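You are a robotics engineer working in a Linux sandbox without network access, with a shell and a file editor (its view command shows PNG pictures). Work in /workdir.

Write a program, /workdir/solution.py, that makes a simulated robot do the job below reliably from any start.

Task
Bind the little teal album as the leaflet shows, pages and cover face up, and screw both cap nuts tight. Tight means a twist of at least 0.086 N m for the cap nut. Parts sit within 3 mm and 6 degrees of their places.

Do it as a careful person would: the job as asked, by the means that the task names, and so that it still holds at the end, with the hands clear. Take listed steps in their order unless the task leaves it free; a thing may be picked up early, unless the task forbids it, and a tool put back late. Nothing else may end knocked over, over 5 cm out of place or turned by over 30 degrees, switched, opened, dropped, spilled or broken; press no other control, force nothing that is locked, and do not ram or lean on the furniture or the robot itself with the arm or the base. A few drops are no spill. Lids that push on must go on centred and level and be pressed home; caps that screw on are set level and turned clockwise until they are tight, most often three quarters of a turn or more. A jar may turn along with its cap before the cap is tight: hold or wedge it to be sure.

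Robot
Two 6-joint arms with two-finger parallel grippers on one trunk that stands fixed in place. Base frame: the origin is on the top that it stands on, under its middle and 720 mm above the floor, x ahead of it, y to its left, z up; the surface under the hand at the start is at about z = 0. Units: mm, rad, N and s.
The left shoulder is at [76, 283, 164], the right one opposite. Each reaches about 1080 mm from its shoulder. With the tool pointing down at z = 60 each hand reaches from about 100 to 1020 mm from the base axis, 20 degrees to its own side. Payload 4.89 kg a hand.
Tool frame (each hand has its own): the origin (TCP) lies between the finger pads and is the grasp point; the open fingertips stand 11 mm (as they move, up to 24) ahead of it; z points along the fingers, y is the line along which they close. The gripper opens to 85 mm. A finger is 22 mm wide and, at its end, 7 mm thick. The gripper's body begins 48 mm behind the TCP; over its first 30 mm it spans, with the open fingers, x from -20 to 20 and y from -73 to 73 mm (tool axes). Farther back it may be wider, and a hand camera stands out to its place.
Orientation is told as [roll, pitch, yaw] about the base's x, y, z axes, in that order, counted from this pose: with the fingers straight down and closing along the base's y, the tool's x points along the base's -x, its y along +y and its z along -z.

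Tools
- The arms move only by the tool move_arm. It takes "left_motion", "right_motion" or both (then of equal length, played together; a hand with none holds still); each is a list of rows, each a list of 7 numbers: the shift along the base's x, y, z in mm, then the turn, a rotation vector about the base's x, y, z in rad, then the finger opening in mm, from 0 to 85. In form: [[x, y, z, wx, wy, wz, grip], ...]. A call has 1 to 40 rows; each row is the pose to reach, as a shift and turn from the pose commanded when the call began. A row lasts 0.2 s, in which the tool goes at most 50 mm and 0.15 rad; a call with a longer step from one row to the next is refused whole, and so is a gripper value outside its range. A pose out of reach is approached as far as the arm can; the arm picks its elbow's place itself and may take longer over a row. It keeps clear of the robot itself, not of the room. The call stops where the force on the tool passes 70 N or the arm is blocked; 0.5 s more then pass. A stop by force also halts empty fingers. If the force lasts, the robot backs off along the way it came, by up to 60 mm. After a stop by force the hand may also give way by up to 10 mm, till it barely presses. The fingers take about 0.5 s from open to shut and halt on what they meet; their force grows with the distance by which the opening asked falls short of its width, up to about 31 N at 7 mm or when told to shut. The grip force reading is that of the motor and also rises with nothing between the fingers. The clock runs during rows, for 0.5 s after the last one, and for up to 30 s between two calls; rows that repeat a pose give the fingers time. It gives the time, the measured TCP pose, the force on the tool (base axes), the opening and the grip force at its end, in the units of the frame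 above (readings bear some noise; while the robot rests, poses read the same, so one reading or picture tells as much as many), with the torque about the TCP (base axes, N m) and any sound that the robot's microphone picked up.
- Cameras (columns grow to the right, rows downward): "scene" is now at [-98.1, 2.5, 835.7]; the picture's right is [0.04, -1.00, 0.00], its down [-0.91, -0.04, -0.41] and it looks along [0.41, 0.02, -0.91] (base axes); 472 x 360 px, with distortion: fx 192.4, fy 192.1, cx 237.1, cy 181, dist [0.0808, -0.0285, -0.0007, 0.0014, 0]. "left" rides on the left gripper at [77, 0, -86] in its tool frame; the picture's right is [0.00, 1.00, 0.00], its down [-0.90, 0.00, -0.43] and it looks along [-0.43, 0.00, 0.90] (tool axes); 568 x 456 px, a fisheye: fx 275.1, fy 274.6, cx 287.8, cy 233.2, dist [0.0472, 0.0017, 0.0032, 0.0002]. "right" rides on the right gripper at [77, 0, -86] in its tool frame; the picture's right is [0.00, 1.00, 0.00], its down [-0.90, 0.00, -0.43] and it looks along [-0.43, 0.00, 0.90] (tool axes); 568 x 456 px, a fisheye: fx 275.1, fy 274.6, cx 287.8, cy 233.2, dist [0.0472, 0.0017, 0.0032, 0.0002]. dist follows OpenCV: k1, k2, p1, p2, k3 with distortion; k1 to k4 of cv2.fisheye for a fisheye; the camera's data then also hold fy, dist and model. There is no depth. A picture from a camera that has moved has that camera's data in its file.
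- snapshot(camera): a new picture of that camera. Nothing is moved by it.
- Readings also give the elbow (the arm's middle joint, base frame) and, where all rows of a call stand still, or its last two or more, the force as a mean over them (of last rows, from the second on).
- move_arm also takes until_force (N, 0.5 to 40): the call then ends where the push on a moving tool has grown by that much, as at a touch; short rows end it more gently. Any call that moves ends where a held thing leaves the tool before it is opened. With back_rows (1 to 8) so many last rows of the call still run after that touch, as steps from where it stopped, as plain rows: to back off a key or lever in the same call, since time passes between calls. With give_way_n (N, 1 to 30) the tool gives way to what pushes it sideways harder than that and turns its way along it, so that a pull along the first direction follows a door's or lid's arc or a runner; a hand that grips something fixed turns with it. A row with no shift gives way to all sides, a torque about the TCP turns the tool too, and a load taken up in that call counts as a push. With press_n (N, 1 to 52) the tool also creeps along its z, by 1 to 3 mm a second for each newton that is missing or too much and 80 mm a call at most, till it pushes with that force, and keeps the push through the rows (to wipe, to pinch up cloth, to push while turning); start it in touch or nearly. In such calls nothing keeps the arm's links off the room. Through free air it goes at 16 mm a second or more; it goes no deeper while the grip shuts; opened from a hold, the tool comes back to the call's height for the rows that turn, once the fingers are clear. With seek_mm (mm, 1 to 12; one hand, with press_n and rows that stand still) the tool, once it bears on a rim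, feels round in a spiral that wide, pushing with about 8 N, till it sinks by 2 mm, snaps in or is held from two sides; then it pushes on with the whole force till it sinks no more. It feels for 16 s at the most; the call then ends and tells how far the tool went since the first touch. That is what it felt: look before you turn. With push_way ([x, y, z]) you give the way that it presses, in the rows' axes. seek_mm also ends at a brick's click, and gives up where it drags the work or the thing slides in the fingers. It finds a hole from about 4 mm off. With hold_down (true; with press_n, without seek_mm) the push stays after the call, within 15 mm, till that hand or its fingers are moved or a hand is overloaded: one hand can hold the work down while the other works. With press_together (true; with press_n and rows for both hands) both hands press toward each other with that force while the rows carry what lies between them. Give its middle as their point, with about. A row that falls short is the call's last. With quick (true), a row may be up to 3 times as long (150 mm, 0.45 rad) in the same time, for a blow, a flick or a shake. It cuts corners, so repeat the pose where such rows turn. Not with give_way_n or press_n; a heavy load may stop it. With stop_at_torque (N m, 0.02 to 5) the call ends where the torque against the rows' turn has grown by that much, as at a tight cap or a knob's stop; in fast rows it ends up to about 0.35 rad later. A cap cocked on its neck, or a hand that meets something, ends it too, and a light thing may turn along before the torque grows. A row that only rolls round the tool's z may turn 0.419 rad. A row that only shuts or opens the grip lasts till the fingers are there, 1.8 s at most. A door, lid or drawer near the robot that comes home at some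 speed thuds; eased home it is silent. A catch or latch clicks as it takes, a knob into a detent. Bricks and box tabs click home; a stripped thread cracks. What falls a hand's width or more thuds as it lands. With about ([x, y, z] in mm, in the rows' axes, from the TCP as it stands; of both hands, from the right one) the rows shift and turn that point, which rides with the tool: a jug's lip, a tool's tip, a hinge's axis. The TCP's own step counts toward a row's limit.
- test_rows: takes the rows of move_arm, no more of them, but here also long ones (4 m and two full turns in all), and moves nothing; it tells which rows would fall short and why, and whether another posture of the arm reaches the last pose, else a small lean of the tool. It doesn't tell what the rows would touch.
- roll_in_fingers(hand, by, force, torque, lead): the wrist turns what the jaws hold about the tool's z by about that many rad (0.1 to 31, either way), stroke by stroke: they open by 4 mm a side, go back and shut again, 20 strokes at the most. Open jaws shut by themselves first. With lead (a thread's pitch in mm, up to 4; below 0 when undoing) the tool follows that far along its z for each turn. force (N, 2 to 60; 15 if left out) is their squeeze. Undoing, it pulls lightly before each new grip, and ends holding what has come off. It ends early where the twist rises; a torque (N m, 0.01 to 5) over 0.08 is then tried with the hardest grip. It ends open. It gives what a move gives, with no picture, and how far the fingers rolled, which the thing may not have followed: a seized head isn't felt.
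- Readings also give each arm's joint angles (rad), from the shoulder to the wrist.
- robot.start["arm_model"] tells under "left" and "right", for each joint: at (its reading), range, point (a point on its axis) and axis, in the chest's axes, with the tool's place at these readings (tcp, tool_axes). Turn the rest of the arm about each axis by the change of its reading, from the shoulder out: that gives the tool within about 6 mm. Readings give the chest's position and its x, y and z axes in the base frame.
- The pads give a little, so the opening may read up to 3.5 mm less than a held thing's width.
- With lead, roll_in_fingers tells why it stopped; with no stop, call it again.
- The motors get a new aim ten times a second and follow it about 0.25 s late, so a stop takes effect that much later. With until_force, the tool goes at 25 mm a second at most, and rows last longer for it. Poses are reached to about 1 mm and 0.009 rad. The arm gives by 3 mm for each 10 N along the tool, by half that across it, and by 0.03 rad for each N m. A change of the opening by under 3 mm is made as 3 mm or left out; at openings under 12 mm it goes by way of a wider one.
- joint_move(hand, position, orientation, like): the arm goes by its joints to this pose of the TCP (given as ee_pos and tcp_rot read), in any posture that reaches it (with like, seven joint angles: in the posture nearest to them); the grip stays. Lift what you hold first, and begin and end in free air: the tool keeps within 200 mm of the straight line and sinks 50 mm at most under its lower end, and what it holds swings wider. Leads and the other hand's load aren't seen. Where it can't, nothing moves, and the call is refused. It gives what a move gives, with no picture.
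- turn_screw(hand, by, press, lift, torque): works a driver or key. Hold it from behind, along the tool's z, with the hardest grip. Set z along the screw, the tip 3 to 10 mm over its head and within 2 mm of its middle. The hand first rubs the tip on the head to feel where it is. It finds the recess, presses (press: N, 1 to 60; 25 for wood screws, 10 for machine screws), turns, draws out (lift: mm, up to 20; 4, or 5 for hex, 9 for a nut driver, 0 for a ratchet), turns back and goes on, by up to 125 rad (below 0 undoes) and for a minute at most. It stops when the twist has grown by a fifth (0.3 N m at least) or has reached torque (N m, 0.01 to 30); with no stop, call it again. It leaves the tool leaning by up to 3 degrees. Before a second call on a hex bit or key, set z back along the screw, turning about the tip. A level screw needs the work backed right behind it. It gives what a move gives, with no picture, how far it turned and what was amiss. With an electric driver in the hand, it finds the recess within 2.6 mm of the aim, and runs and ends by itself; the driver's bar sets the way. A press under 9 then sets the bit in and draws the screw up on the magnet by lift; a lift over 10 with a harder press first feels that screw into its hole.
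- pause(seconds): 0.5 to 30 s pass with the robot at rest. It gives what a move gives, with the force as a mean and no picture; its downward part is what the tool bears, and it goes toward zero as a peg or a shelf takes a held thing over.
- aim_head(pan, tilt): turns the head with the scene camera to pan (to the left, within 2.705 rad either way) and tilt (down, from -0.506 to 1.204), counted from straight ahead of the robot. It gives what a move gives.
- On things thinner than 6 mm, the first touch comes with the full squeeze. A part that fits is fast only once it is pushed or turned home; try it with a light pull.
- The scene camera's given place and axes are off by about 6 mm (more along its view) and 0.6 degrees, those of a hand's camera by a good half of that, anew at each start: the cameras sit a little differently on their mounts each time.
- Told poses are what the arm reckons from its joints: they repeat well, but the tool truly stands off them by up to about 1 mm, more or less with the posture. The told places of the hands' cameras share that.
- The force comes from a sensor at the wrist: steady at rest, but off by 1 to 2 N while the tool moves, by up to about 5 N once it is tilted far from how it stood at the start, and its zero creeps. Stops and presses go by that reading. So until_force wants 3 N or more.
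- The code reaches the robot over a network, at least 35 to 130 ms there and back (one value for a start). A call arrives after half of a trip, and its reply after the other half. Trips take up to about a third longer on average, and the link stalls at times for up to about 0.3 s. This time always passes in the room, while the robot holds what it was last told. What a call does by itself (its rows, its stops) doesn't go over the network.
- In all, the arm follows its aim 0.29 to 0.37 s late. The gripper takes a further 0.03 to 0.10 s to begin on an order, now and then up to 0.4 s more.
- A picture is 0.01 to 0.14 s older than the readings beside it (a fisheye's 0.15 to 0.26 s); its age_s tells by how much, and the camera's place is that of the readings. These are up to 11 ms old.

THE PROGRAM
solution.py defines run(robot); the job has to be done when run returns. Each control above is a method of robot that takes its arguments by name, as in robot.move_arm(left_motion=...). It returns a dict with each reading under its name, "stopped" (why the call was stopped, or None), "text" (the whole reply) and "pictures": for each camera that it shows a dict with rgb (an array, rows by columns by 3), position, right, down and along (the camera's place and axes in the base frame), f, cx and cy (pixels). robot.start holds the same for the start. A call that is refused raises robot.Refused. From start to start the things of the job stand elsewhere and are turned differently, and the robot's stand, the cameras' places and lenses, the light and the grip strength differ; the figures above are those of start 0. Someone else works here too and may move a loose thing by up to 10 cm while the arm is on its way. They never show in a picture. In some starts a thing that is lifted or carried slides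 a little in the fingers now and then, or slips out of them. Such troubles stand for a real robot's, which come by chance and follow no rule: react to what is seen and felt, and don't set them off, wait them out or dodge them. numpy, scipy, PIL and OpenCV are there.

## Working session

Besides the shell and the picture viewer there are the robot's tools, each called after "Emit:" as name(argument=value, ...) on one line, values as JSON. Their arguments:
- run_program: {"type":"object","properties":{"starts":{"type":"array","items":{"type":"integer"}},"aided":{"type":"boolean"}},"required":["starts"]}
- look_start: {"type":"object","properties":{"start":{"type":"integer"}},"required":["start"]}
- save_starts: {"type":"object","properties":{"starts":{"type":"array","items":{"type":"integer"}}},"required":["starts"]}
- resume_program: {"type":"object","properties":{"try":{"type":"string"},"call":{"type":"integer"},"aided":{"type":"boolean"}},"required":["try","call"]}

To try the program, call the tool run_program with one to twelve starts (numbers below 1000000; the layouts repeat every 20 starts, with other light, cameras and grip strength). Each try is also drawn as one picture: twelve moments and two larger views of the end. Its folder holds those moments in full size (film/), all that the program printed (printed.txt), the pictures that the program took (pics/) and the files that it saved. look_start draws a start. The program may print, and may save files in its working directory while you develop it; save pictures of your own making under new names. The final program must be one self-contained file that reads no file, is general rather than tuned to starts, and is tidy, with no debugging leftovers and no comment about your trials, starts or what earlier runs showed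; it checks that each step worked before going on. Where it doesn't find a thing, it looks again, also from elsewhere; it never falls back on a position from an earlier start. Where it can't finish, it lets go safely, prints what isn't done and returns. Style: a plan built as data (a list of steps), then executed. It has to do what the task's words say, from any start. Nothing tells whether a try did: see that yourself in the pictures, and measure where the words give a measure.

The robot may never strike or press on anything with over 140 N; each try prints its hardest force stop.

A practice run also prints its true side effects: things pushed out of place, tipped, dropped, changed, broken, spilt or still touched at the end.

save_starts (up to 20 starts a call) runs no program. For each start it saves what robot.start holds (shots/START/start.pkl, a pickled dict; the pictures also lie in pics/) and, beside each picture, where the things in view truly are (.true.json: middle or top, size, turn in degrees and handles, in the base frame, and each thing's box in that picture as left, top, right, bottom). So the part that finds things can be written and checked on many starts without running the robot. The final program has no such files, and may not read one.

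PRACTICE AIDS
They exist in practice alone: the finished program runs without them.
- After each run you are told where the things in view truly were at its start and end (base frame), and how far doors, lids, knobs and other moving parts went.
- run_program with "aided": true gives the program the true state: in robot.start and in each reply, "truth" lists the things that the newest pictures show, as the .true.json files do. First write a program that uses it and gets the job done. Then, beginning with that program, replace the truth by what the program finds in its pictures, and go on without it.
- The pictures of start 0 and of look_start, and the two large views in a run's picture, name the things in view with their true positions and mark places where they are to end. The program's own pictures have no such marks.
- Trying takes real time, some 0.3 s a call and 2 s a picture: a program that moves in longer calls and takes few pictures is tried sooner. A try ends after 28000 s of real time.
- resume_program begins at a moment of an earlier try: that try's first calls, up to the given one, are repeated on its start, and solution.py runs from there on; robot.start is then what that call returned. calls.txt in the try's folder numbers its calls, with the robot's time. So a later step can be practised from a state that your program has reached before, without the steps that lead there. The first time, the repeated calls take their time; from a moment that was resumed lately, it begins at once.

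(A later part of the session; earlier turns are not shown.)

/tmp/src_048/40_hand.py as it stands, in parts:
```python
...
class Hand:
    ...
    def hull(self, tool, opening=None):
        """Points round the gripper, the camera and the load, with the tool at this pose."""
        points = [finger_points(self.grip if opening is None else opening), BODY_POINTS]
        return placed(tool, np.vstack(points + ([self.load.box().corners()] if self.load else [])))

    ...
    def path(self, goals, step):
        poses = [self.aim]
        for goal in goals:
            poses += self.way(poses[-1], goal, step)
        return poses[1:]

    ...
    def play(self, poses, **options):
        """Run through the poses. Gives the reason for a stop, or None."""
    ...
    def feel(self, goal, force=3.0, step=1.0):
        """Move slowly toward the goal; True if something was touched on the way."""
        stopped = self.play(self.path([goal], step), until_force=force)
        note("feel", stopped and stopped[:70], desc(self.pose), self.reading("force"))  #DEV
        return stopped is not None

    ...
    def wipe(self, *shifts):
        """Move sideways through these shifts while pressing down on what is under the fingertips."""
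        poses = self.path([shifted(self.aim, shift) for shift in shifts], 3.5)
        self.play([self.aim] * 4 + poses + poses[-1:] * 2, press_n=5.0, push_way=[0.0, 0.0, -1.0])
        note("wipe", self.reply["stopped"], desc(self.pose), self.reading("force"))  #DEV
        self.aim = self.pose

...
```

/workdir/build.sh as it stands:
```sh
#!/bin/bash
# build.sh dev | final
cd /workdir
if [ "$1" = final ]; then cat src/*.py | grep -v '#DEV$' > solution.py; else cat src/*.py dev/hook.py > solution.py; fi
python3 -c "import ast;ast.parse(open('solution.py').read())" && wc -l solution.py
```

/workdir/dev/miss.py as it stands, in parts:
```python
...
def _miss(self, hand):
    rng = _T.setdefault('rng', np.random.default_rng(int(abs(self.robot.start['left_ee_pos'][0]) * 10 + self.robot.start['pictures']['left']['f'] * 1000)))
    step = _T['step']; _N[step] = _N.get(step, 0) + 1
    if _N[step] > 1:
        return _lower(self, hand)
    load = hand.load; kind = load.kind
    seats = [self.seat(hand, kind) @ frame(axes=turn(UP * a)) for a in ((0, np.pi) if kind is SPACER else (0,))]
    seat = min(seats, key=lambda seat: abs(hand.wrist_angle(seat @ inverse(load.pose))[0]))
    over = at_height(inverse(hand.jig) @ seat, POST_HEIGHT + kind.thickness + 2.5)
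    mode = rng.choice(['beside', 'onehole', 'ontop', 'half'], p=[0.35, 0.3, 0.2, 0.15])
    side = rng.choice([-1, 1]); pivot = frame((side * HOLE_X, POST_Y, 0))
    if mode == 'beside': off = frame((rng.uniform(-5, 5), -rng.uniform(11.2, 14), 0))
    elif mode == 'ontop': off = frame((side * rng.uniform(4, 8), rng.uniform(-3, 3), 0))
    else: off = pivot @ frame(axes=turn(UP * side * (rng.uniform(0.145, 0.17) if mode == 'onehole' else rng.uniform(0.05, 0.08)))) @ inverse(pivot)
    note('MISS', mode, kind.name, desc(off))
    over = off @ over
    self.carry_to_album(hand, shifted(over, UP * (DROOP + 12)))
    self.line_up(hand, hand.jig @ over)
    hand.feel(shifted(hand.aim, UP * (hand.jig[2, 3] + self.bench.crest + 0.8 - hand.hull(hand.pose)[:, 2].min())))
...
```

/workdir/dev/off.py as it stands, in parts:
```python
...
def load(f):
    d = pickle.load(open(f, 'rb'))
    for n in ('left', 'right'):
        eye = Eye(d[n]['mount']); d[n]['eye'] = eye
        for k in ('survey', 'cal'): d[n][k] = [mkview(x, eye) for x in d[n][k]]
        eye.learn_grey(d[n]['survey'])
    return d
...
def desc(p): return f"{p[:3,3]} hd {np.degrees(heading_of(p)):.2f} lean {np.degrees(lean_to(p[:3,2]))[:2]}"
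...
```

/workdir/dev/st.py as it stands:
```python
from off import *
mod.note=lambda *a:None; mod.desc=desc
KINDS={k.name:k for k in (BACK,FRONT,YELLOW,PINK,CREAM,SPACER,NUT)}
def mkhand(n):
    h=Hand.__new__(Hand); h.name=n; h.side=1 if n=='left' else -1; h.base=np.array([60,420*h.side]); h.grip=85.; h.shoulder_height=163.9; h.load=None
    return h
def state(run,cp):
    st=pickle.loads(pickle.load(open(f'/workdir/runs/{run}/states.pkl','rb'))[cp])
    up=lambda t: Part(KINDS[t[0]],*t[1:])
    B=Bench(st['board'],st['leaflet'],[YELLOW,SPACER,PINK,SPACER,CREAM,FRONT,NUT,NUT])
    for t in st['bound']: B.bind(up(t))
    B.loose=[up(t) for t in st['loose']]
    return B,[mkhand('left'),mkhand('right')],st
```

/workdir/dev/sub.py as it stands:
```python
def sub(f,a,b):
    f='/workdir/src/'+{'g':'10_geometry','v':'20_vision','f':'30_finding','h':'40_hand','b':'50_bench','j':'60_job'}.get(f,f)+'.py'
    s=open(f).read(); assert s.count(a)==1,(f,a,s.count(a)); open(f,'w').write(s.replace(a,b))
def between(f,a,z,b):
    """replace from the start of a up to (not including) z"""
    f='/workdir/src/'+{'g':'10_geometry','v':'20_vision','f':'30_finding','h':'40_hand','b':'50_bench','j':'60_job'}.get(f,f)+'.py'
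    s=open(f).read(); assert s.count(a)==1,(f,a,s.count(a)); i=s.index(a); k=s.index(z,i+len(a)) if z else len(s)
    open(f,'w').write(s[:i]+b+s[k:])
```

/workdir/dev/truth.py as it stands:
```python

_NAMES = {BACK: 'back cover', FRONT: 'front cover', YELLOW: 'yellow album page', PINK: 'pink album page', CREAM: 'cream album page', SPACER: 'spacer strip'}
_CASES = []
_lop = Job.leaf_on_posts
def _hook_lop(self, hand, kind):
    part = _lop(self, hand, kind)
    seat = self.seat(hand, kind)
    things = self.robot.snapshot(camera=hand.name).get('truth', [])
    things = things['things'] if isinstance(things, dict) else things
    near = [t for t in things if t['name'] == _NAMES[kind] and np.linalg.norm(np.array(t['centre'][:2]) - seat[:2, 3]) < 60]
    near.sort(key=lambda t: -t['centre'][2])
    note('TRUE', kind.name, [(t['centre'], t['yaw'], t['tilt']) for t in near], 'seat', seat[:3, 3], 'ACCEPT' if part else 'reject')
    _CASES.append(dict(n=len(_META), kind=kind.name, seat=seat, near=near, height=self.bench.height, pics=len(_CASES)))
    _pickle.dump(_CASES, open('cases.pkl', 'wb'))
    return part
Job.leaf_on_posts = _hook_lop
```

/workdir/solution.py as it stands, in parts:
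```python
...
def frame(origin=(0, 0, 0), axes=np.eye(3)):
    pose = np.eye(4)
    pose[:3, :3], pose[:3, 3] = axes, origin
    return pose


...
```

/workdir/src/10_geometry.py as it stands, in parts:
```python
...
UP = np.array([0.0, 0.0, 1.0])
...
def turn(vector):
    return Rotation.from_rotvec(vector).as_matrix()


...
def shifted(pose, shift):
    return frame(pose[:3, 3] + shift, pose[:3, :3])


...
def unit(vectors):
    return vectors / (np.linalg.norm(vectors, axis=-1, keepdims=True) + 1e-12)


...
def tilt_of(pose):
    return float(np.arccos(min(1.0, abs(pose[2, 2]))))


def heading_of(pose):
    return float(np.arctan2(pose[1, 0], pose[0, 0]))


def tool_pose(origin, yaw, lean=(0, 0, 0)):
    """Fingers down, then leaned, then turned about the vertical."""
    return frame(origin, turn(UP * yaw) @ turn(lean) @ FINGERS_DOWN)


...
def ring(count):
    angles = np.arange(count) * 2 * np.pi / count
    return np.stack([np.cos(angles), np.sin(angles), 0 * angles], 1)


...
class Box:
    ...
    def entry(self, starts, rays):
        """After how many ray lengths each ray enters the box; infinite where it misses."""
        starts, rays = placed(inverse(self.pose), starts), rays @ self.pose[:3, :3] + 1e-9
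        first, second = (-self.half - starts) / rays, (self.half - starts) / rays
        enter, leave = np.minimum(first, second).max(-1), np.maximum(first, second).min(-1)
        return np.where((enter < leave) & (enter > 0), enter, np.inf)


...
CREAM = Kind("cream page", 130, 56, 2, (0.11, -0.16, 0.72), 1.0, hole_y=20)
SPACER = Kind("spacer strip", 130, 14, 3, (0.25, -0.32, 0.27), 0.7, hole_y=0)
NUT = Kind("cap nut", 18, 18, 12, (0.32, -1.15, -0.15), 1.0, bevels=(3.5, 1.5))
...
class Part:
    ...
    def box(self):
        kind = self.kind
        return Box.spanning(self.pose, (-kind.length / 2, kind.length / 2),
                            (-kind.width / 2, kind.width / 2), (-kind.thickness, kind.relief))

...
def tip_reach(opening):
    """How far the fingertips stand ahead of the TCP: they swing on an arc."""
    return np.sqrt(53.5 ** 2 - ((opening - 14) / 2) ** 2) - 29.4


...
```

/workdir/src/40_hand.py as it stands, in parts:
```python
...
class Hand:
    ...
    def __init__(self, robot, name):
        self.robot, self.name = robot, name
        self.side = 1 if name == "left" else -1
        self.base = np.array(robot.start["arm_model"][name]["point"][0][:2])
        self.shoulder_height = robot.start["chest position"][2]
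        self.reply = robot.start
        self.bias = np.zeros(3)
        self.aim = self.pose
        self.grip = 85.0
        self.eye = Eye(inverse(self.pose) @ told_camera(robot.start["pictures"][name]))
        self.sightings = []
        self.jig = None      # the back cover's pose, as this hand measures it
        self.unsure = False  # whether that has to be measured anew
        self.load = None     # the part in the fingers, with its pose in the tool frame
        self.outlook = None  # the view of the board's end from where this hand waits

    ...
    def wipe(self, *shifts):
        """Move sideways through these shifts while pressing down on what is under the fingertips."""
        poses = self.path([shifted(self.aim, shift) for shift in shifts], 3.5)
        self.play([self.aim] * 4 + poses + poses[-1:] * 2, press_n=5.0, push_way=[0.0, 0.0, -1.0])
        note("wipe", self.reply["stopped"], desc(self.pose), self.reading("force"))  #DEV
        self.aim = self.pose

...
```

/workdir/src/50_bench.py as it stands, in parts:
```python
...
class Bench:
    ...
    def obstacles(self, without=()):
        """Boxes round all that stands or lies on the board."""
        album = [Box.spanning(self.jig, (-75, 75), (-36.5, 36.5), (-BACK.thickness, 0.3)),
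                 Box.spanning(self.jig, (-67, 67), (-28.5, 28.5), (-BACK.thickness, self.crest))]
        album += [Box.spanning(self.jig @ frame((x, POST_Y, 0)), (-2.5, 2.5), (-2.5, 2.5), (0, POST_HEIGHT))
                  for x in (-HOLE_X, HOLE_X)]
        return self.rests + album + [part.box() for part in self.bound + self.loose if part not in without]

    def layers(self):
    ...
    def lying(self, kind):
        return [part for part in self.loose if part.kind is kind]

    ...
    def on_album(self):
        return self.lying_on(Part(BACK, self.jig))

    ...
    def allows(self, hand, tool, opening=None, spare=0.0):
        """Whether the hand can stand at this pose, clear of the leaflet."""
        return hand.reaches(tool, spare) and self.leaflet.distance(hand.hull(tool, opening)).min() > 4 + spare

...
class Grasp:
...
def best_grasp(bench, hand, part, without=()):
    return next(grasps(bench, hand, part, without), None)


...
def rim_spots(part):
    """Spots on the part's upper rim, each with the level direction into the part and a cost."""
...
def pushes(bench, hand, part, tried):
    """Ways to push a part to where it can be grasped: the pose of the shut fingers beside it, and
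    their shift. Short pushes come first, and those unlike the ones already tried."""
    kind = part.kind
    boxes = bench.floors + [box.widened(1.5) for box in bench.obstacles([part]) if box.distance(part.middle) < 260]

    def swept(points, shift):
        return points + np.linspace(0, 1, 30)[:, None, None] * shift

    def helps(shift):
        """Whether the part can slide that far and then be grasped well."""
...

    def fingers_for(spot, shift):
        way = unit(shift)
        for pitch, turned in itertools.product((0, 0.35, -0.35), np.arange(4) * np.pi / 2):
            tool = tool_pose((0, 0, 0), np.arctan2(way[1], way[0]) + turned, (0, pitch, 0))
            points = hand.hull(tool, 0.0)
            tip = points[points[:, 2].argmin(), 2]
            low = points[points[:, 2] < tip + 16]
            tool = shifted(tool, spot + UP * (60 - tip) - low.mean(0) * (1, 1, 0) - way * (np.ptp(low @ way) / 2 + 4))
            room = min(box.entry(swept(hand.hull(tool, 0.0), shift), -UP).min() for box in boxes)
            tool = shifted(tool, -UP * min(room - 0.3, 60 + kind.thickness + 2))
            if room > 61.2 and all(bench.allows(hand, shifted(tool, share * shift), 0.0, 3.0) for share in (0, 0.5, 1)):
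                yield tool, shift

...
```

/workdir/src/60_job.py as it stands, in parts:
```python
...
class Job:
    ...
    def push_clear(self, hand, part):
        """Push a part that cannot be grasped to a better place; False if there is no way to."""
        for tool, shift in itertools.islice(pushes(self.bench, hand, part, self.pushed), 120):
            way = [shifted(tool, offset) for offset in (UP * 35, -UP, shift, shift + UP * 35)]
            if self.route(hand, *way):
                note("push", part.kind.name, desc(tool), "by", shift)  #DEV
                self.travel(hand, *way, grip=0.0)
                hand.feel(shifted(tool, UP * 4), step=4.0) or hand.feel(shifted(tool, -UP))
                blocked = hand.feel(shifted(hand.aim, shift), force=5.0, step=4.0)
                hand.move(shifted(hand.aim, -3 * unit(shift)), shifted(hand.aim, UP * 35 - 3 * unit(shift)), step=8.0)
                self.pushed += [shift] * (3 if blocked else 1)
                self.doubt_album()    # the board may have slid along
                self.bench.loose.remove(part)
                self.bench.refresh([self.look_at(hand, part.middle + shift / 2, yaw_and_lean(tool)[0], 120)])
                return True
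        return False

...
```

View /workdir/m.png

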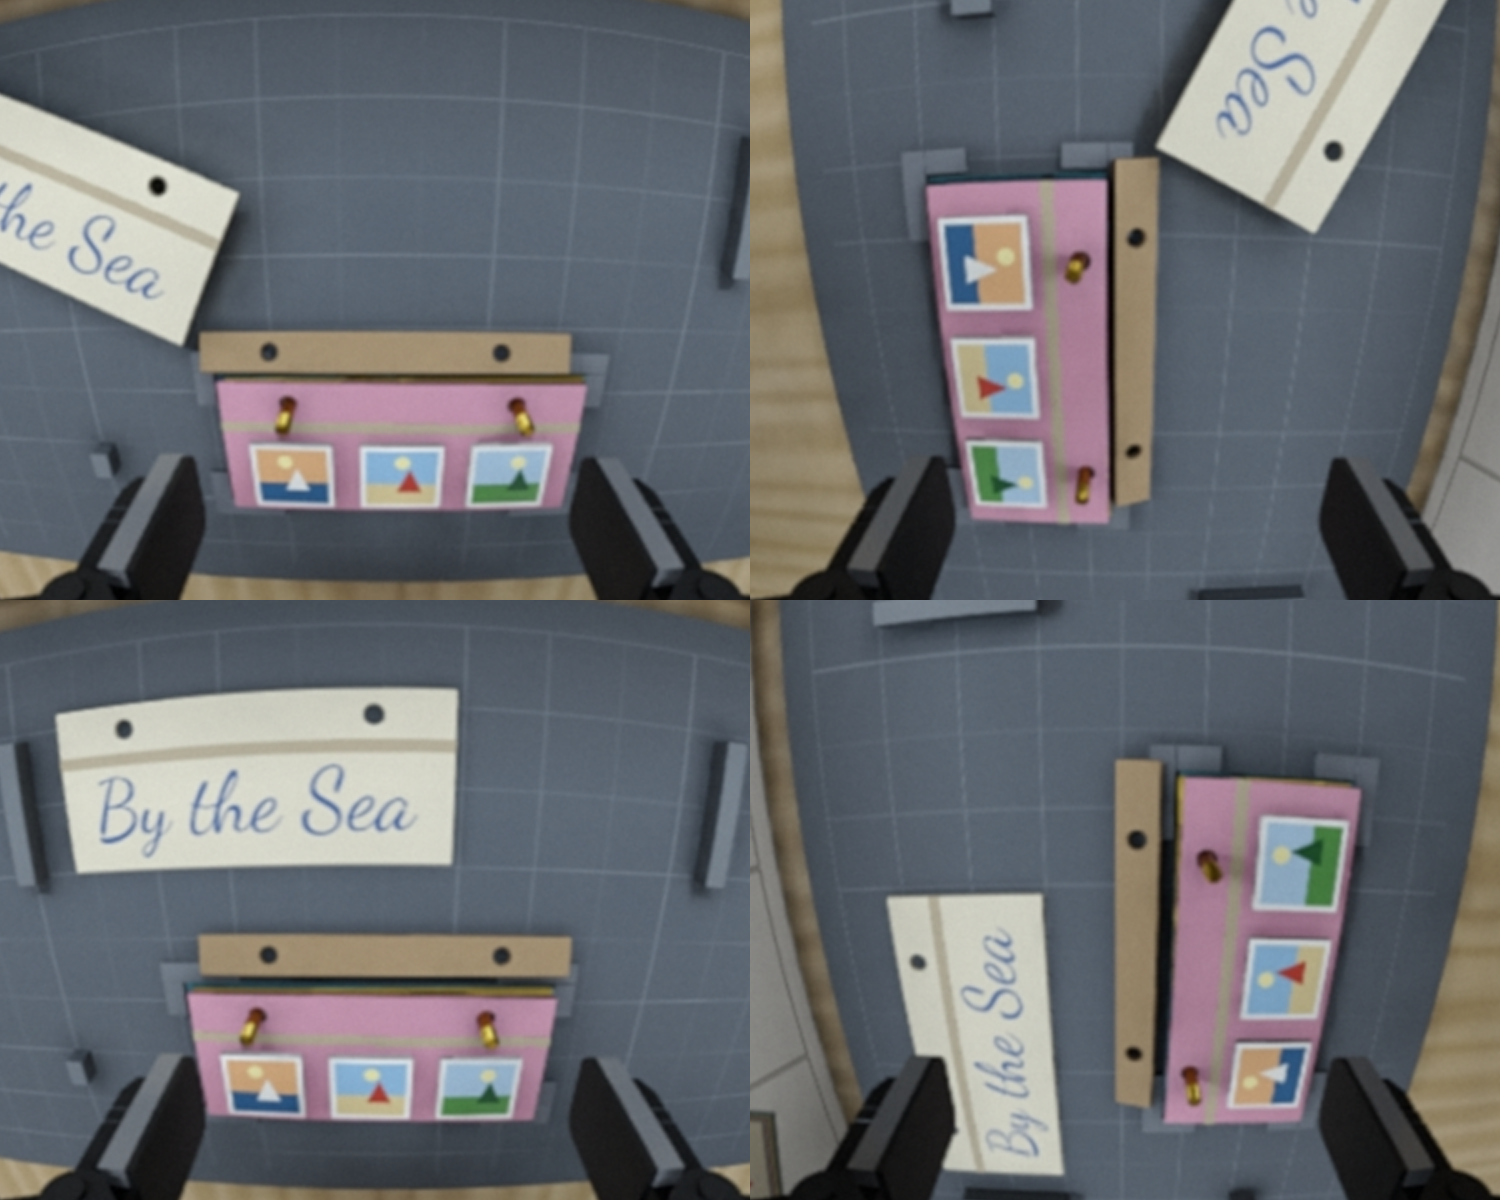

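```bash
cd /workdir && cat > /tmp/ed.py <<'EOF'
import sys; sys.path.insert(0,'/workdir/dev')
from sub import *
sub('b',"        return self.rests + album + [part.box() for part in self.bound + self.loose if part not in without]\n",
"""        parts = [part for part in self.bound if part.kind is NUT] + self.loose
        return self.rests + album + [part.box() for part in parts if part not in without]
""")
sub('b','''    """Ways to push a part to where it can be grasped: the pose of the shut fingers beside it, and
    their shift. Short pushes come first, and those unlike the ones already tried."""''',
'''    """Ways to push a part to where it can be grasped: the pose of the shut fingers, their shift, and
    whether they drag it by its top face. Short pushes come first, and those unlike the ones tried."""''')
between('b','    def fingers_for(spot, shift):',None,'''    def allowed(tool, shift):
        return all(bench.allows(hand, shifted(tool, share * shift), 0.0, 3.0) for share in (0, 0.5, 1))

    def beside(spot, shift):
        way = unit(shift)
        for pitch, turned in itertools.product((0, 0.35, -0.35), np.arange(4) * np.pi / 2):
            tool = tool_pose((0, 0, 0), np.arctan2(way[1], way[0]) + turned, (0, pitch, 0))
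            points = hand.hull(tool, 0.0)
            tip = points[points[:, 2].argmin(), 2]
            low = points[points[:, 2] < tip + 16]
            tool = shifted(tool, spot + UP * (60 - tip) - low.mean(0) * (1, 1, 0) - way * (np.ptp(low @ way) / 2 + 4))
            room = min(box.entry(swept(hand.hull(tool, 0.0), shift), -UP).min() for box in boxes)
            tool = shifted(tool, -UP * min(room - 0.3, 60 + kind.thickness + 2))
            if room > 61.2 and allowed(tool, shift):
                yield tool, shift, False

    def on_top(spot, shift):
        for turned in np.arange(4) * np.pi / 2:
            tool = tool_pose(spot + UP * tip_reach(0), heading_of(part.pose) + turned)
            if all(box.distance(swept(hand.hull(tool, 0.0), shift)).min() > 0.5 for box in boxes) and allowed(tool, shift):
                yield tool, shift, True

    def repeats(way):
        return sum(unit(old) @ way > 0.7 for old in tried)

    holds = [(beside, *hold) for hold in rim_spots(part)]
    if kind is not NUT and tilt_of(part.pose) < 0.6:
        holds += [(on_top, part.middle, turn(UP * heading_of(part.pose)) @ way, 110) for way in ring(8)]
    options = [(distance + cost + 70 * repeats(way), fingers, spot, (distance + 8) * way)
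               for fingers, spot, way, cost in holds for distance in (20, 45, 75, 105) if repeats(way) < 3]
    options.sort(key=lambda option: option[0])
    for wary in (True, False):
        for _, fingers, spot, shift in options:
            if next(fingers(spot, shift), None) and (not wary or helps(shift - 8 * unit(shift))):
                yield from fingers(spot, shift)


''')
sub('j',"for tool, shift in itertools.islice(pushes(","for tool, shift, drags in itertools.islice(pushes(")
sub('j','desc(tool), "by", shift)  #DEV','desc(tool), "by", shift, "DRAG" * drags)  #DEV')
sub('j',"                blocked = hand.feel(shifted(hand.aim, shift), force=5.0, step=4.0)\n",
"""                blocked = hand.wipe(shift) if drags else hand.feel(shifted(hand.aim, shift), force=5.0, step=4.0)
""")
sub('h','''        """Move sideways through these shifts while pressing down on what is under the fingertips."""
        poses = self.path([shifted(self.aim, shift) for shift in shifts], 3.5)
        self.play([self.aim] * 4 + poses + poses[-1:] * 2, press_n=5.0, push_way=[0.0, 0.0, -1.0])
''','''        """Move sideways through these shifts, pressing down on what is under the fingertips; True if stopped."""
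        poses = self.path([shifted(self.aim, shift) for shift in shifts], 3.5)
        self.play([self.aim] * 4 + poses + poses[-1:] * 2, press_n=5.0, push_way=[0.0, 0.0, -1.0])
''')
sub('h','''  #DEV
        self.aim = self.pose

    def roll''','''  #DEV
        self.aim = self.pose
        return bool(self.reply["stopped"])

    def roll''')
EOF
python3 /tmp/ed.py && tail -5 src/50_bench.py | cat -A | cut -c1-60 && cat > /tmp/t.py <<'EOF'
import sys; sys.path.insert(0,'/workdir/dev')
from st import *
import itertools
B,H,st=state('049_start51',14)
p=B.lying(SPACER)[0]; print(desc(p.pose))
for h in H[1:]:
    h.aim=tool_pose((300,0,200),0)
    for tried in ([], [np.array([0,113.,0])]*3):
        t=time.time()
        for tool,shift,d in itertools.islice(pushes(B,h,p,tried),5): print(h.name,desc(tool),shift,d,round(time.time()-t,1))
for run,cp in (('049_start32',None),('049_start37',None)):
    S=pickle.load(open(f'/workdir/runs/{run}/states.pkl','rb'))
    for k in range(len(S)):
        B,H,st=state(run,k)
        c=[p for p in B.on_album() if p.kind is CREAM]
        if c and len(B.bound)==4:
            c[0].failures=0
            g=best_grasp(B,H[1],c[0]); print(run,k,desc(c[0].pose),g and (desc(g.tool),g.grounded,round(g.cost,2)))
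EOF
python3 /tmp/t.py
```

```text
        for _, fingers, spot, shift in options:$
            if next(fingers(spot, shift), None) and (not war
                yield from fingers(spot, shift)$
$
$
[338.78 -57.3   11.88] hd 89.96 lean [ 0.03 17.53]
right [ 338.72 -137.3    33.44] hd -90.04 lean [-0.  0.] [ 0.06 83.    0.  ] False 7.3
right [ 338.72 -137.3    33.44] hd 89.96 lean [-0.  0.] [ 0.06 83.    0.  ] False 7.4
right [ 338.72 -132.4    36.93] hd -90.04 lean [159.95  -0.12] [ 0.06 83.    0.  ] False 7.4
right [ 332.09 -137.29   36.93] hd -0.04 lean [  0.12 159.95] [ 0.06 83.    0.  ] False 7.4
right [ 338.71 -145.66   36.93] hd 89.96 lean [-159.95    0.12] [ 0.06 83.    0.  ] False 7.4
right [338.78 -57.3   35.52] hd -90.04 lean [-0.  0.] [28.   -0.02  0.  ] True 7.4
right [338.78 -57.3   35.52] hd 89.96 lean [-0.  0.] [28.   -0.02  0.  ] True 7.4
right [338.78 -57.3   35.52] hd -90.04 lean [-0.  0.] [ 37.45 -37.51   0.  ] True 9.5
right [338.78 -57.3   35.52] hd 89.96 lean [-0.  0.] [ 37.45 -37.51   0.  ] True 9.5
right [338.78 -57.3   35.52] hd -90.04 lean [-0.  0.] [53.   -0.04  0.  ] True 9.8
049_start32 13 [292.64 -61.98  22.28] hd -99.48 lean [ 0.69 -0.96] ('[292.85 -59.14  40.58] hd -99.61 lean [171.25 -11.46]', np.True_, np.float64(0.74))
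049_start32 14 [292.78 -61.91  22.08] hd -99.39 lean [ 0.58 -0.77] ('[293.04 -58.98  40.69] hd -99.49 lean [170.87 -14.78]', np.True_, np.float64(0.98))
049_start32 15 [293.76 -62.    22.12] hd -100.13 lean [ 0.74 -0.91] ('[295.43 -51.29  40.61] hd -100.25 lean [171.05 -14.72]', np.True_, np.float64(0.85))
049_start32 16 [295.45 -62.61  22.69] hd -98.08 lean [-0.09 -0.65] ('[295.68 -59.53  40.78] hd -98.18 lean [170.4  -11.91]', np.True_, np.float64(0.73))
049_start32 17 [295.01 -65.14  22.36] hd -97.94 lean [-0.68 -1.06] ('[294.25 -67.98  40.47] hd -97.76 lean [-165.1    45.61]', np.True_, np.float64(0.73))
049_start32 18 [295.02 -65.58  22.3 ] hd -97.90 lean [ 0.59 -1.47] ('[294.98 -62.64  40.91] hd -98.12 lean [171.46   4.03]', np.False_, np.float64(0.71))
049_start32 19 [295.33 -65.41  22.13] hd -98.06 lean [ 0.85 -0.36] ('[296.77 -54.64  40.87] hd -98.10 lean [170.64 -19.24]', np.True_, np.float64(1.05))
049_start32 20 [294.85 -64.41  22.16] hd -97.90 lean [-0.16 -0.88] ('[294.13 -67.47  40.66] hd -97.75 lean [-166.13   39.8 ]', np.True_, np.float64(0.91))
049_start32 21 [295.94 -61.87  22.41] hd -98.24 lean [0.89 0.1 ] ('[298.71 -43.22  41.1 ] hd -98.20 lean [169.21 -29.14]', np.True_, np.float64(1.01))
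049_start37 13 [294.86 -67.8   21.44] hd -81.45 lean [ 0.57 -0.17] ('[294.33 -64.88  39.91] hd -81.49 lean [168.65  30.38]', np.True_, np.float64(0.86))
049_start37 14 [294.67 -68.12  21.29] hd -81.43 lean [ 0.73 -0.46] ('[294.05 -65.26  39.74] hd -81.52 lean [167.51  36.63]', np.True_, np.float64(0.84))
049_start37 15 [290.62 -70.66  21.03] hd -76.12 lean [ 0.6  -0.14] ('[289.81 -67.75  39.9 ] hd -76.17 lean [164.98  46.4 ]', np.True_, np.float64(1.19))
049_start37 16 [291.87 -70.25  21.44] hd -76.70 lean [ 0.27 -0.83] ('[290.89 -67.31  39.67] hd -76.85 lean [161.82  54.87]', np.True_, np.float64(0.74))
049_start37 17 [290.83 -74.32  20.73] hd -74.60 lean [-0.34 -0.67] ('[291.46 -77.32  39.76] hd -74.51 lean [-167.73  -34.93]', np.True_, np.float64(1.35))
049_start37 18 [291.25 -74.53  21.15] hd -74.60 lean [ 0.74 -0.51] ('[290.25 -71.74  39.69] hd -74.71 lean [161.1   58.48]', np.True_, np.float64(0.93))
```

```bash
cd /workdir && python3 - <<'EOF'
s=open('dev/miss.py').read()
s=s.replace("    side = rng.choice","    if kind is SPACER and rng.random() < 0.45: mode = 'spine'\n    side = rng.choice")
s=s.replace("    elif mode == 'ontop'","    elif mode == 'spine': off = frame((rng.uniform(-15, 15), rng.uniform(12, 22), 0))\n    elif mode == 'ontop'")
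open('dev/miss.py','w').write(s)
EOF
./build.sh dev && cat dev/truth.py dev/miss.py >> solution.py
```

```text
2025 solution.py
```

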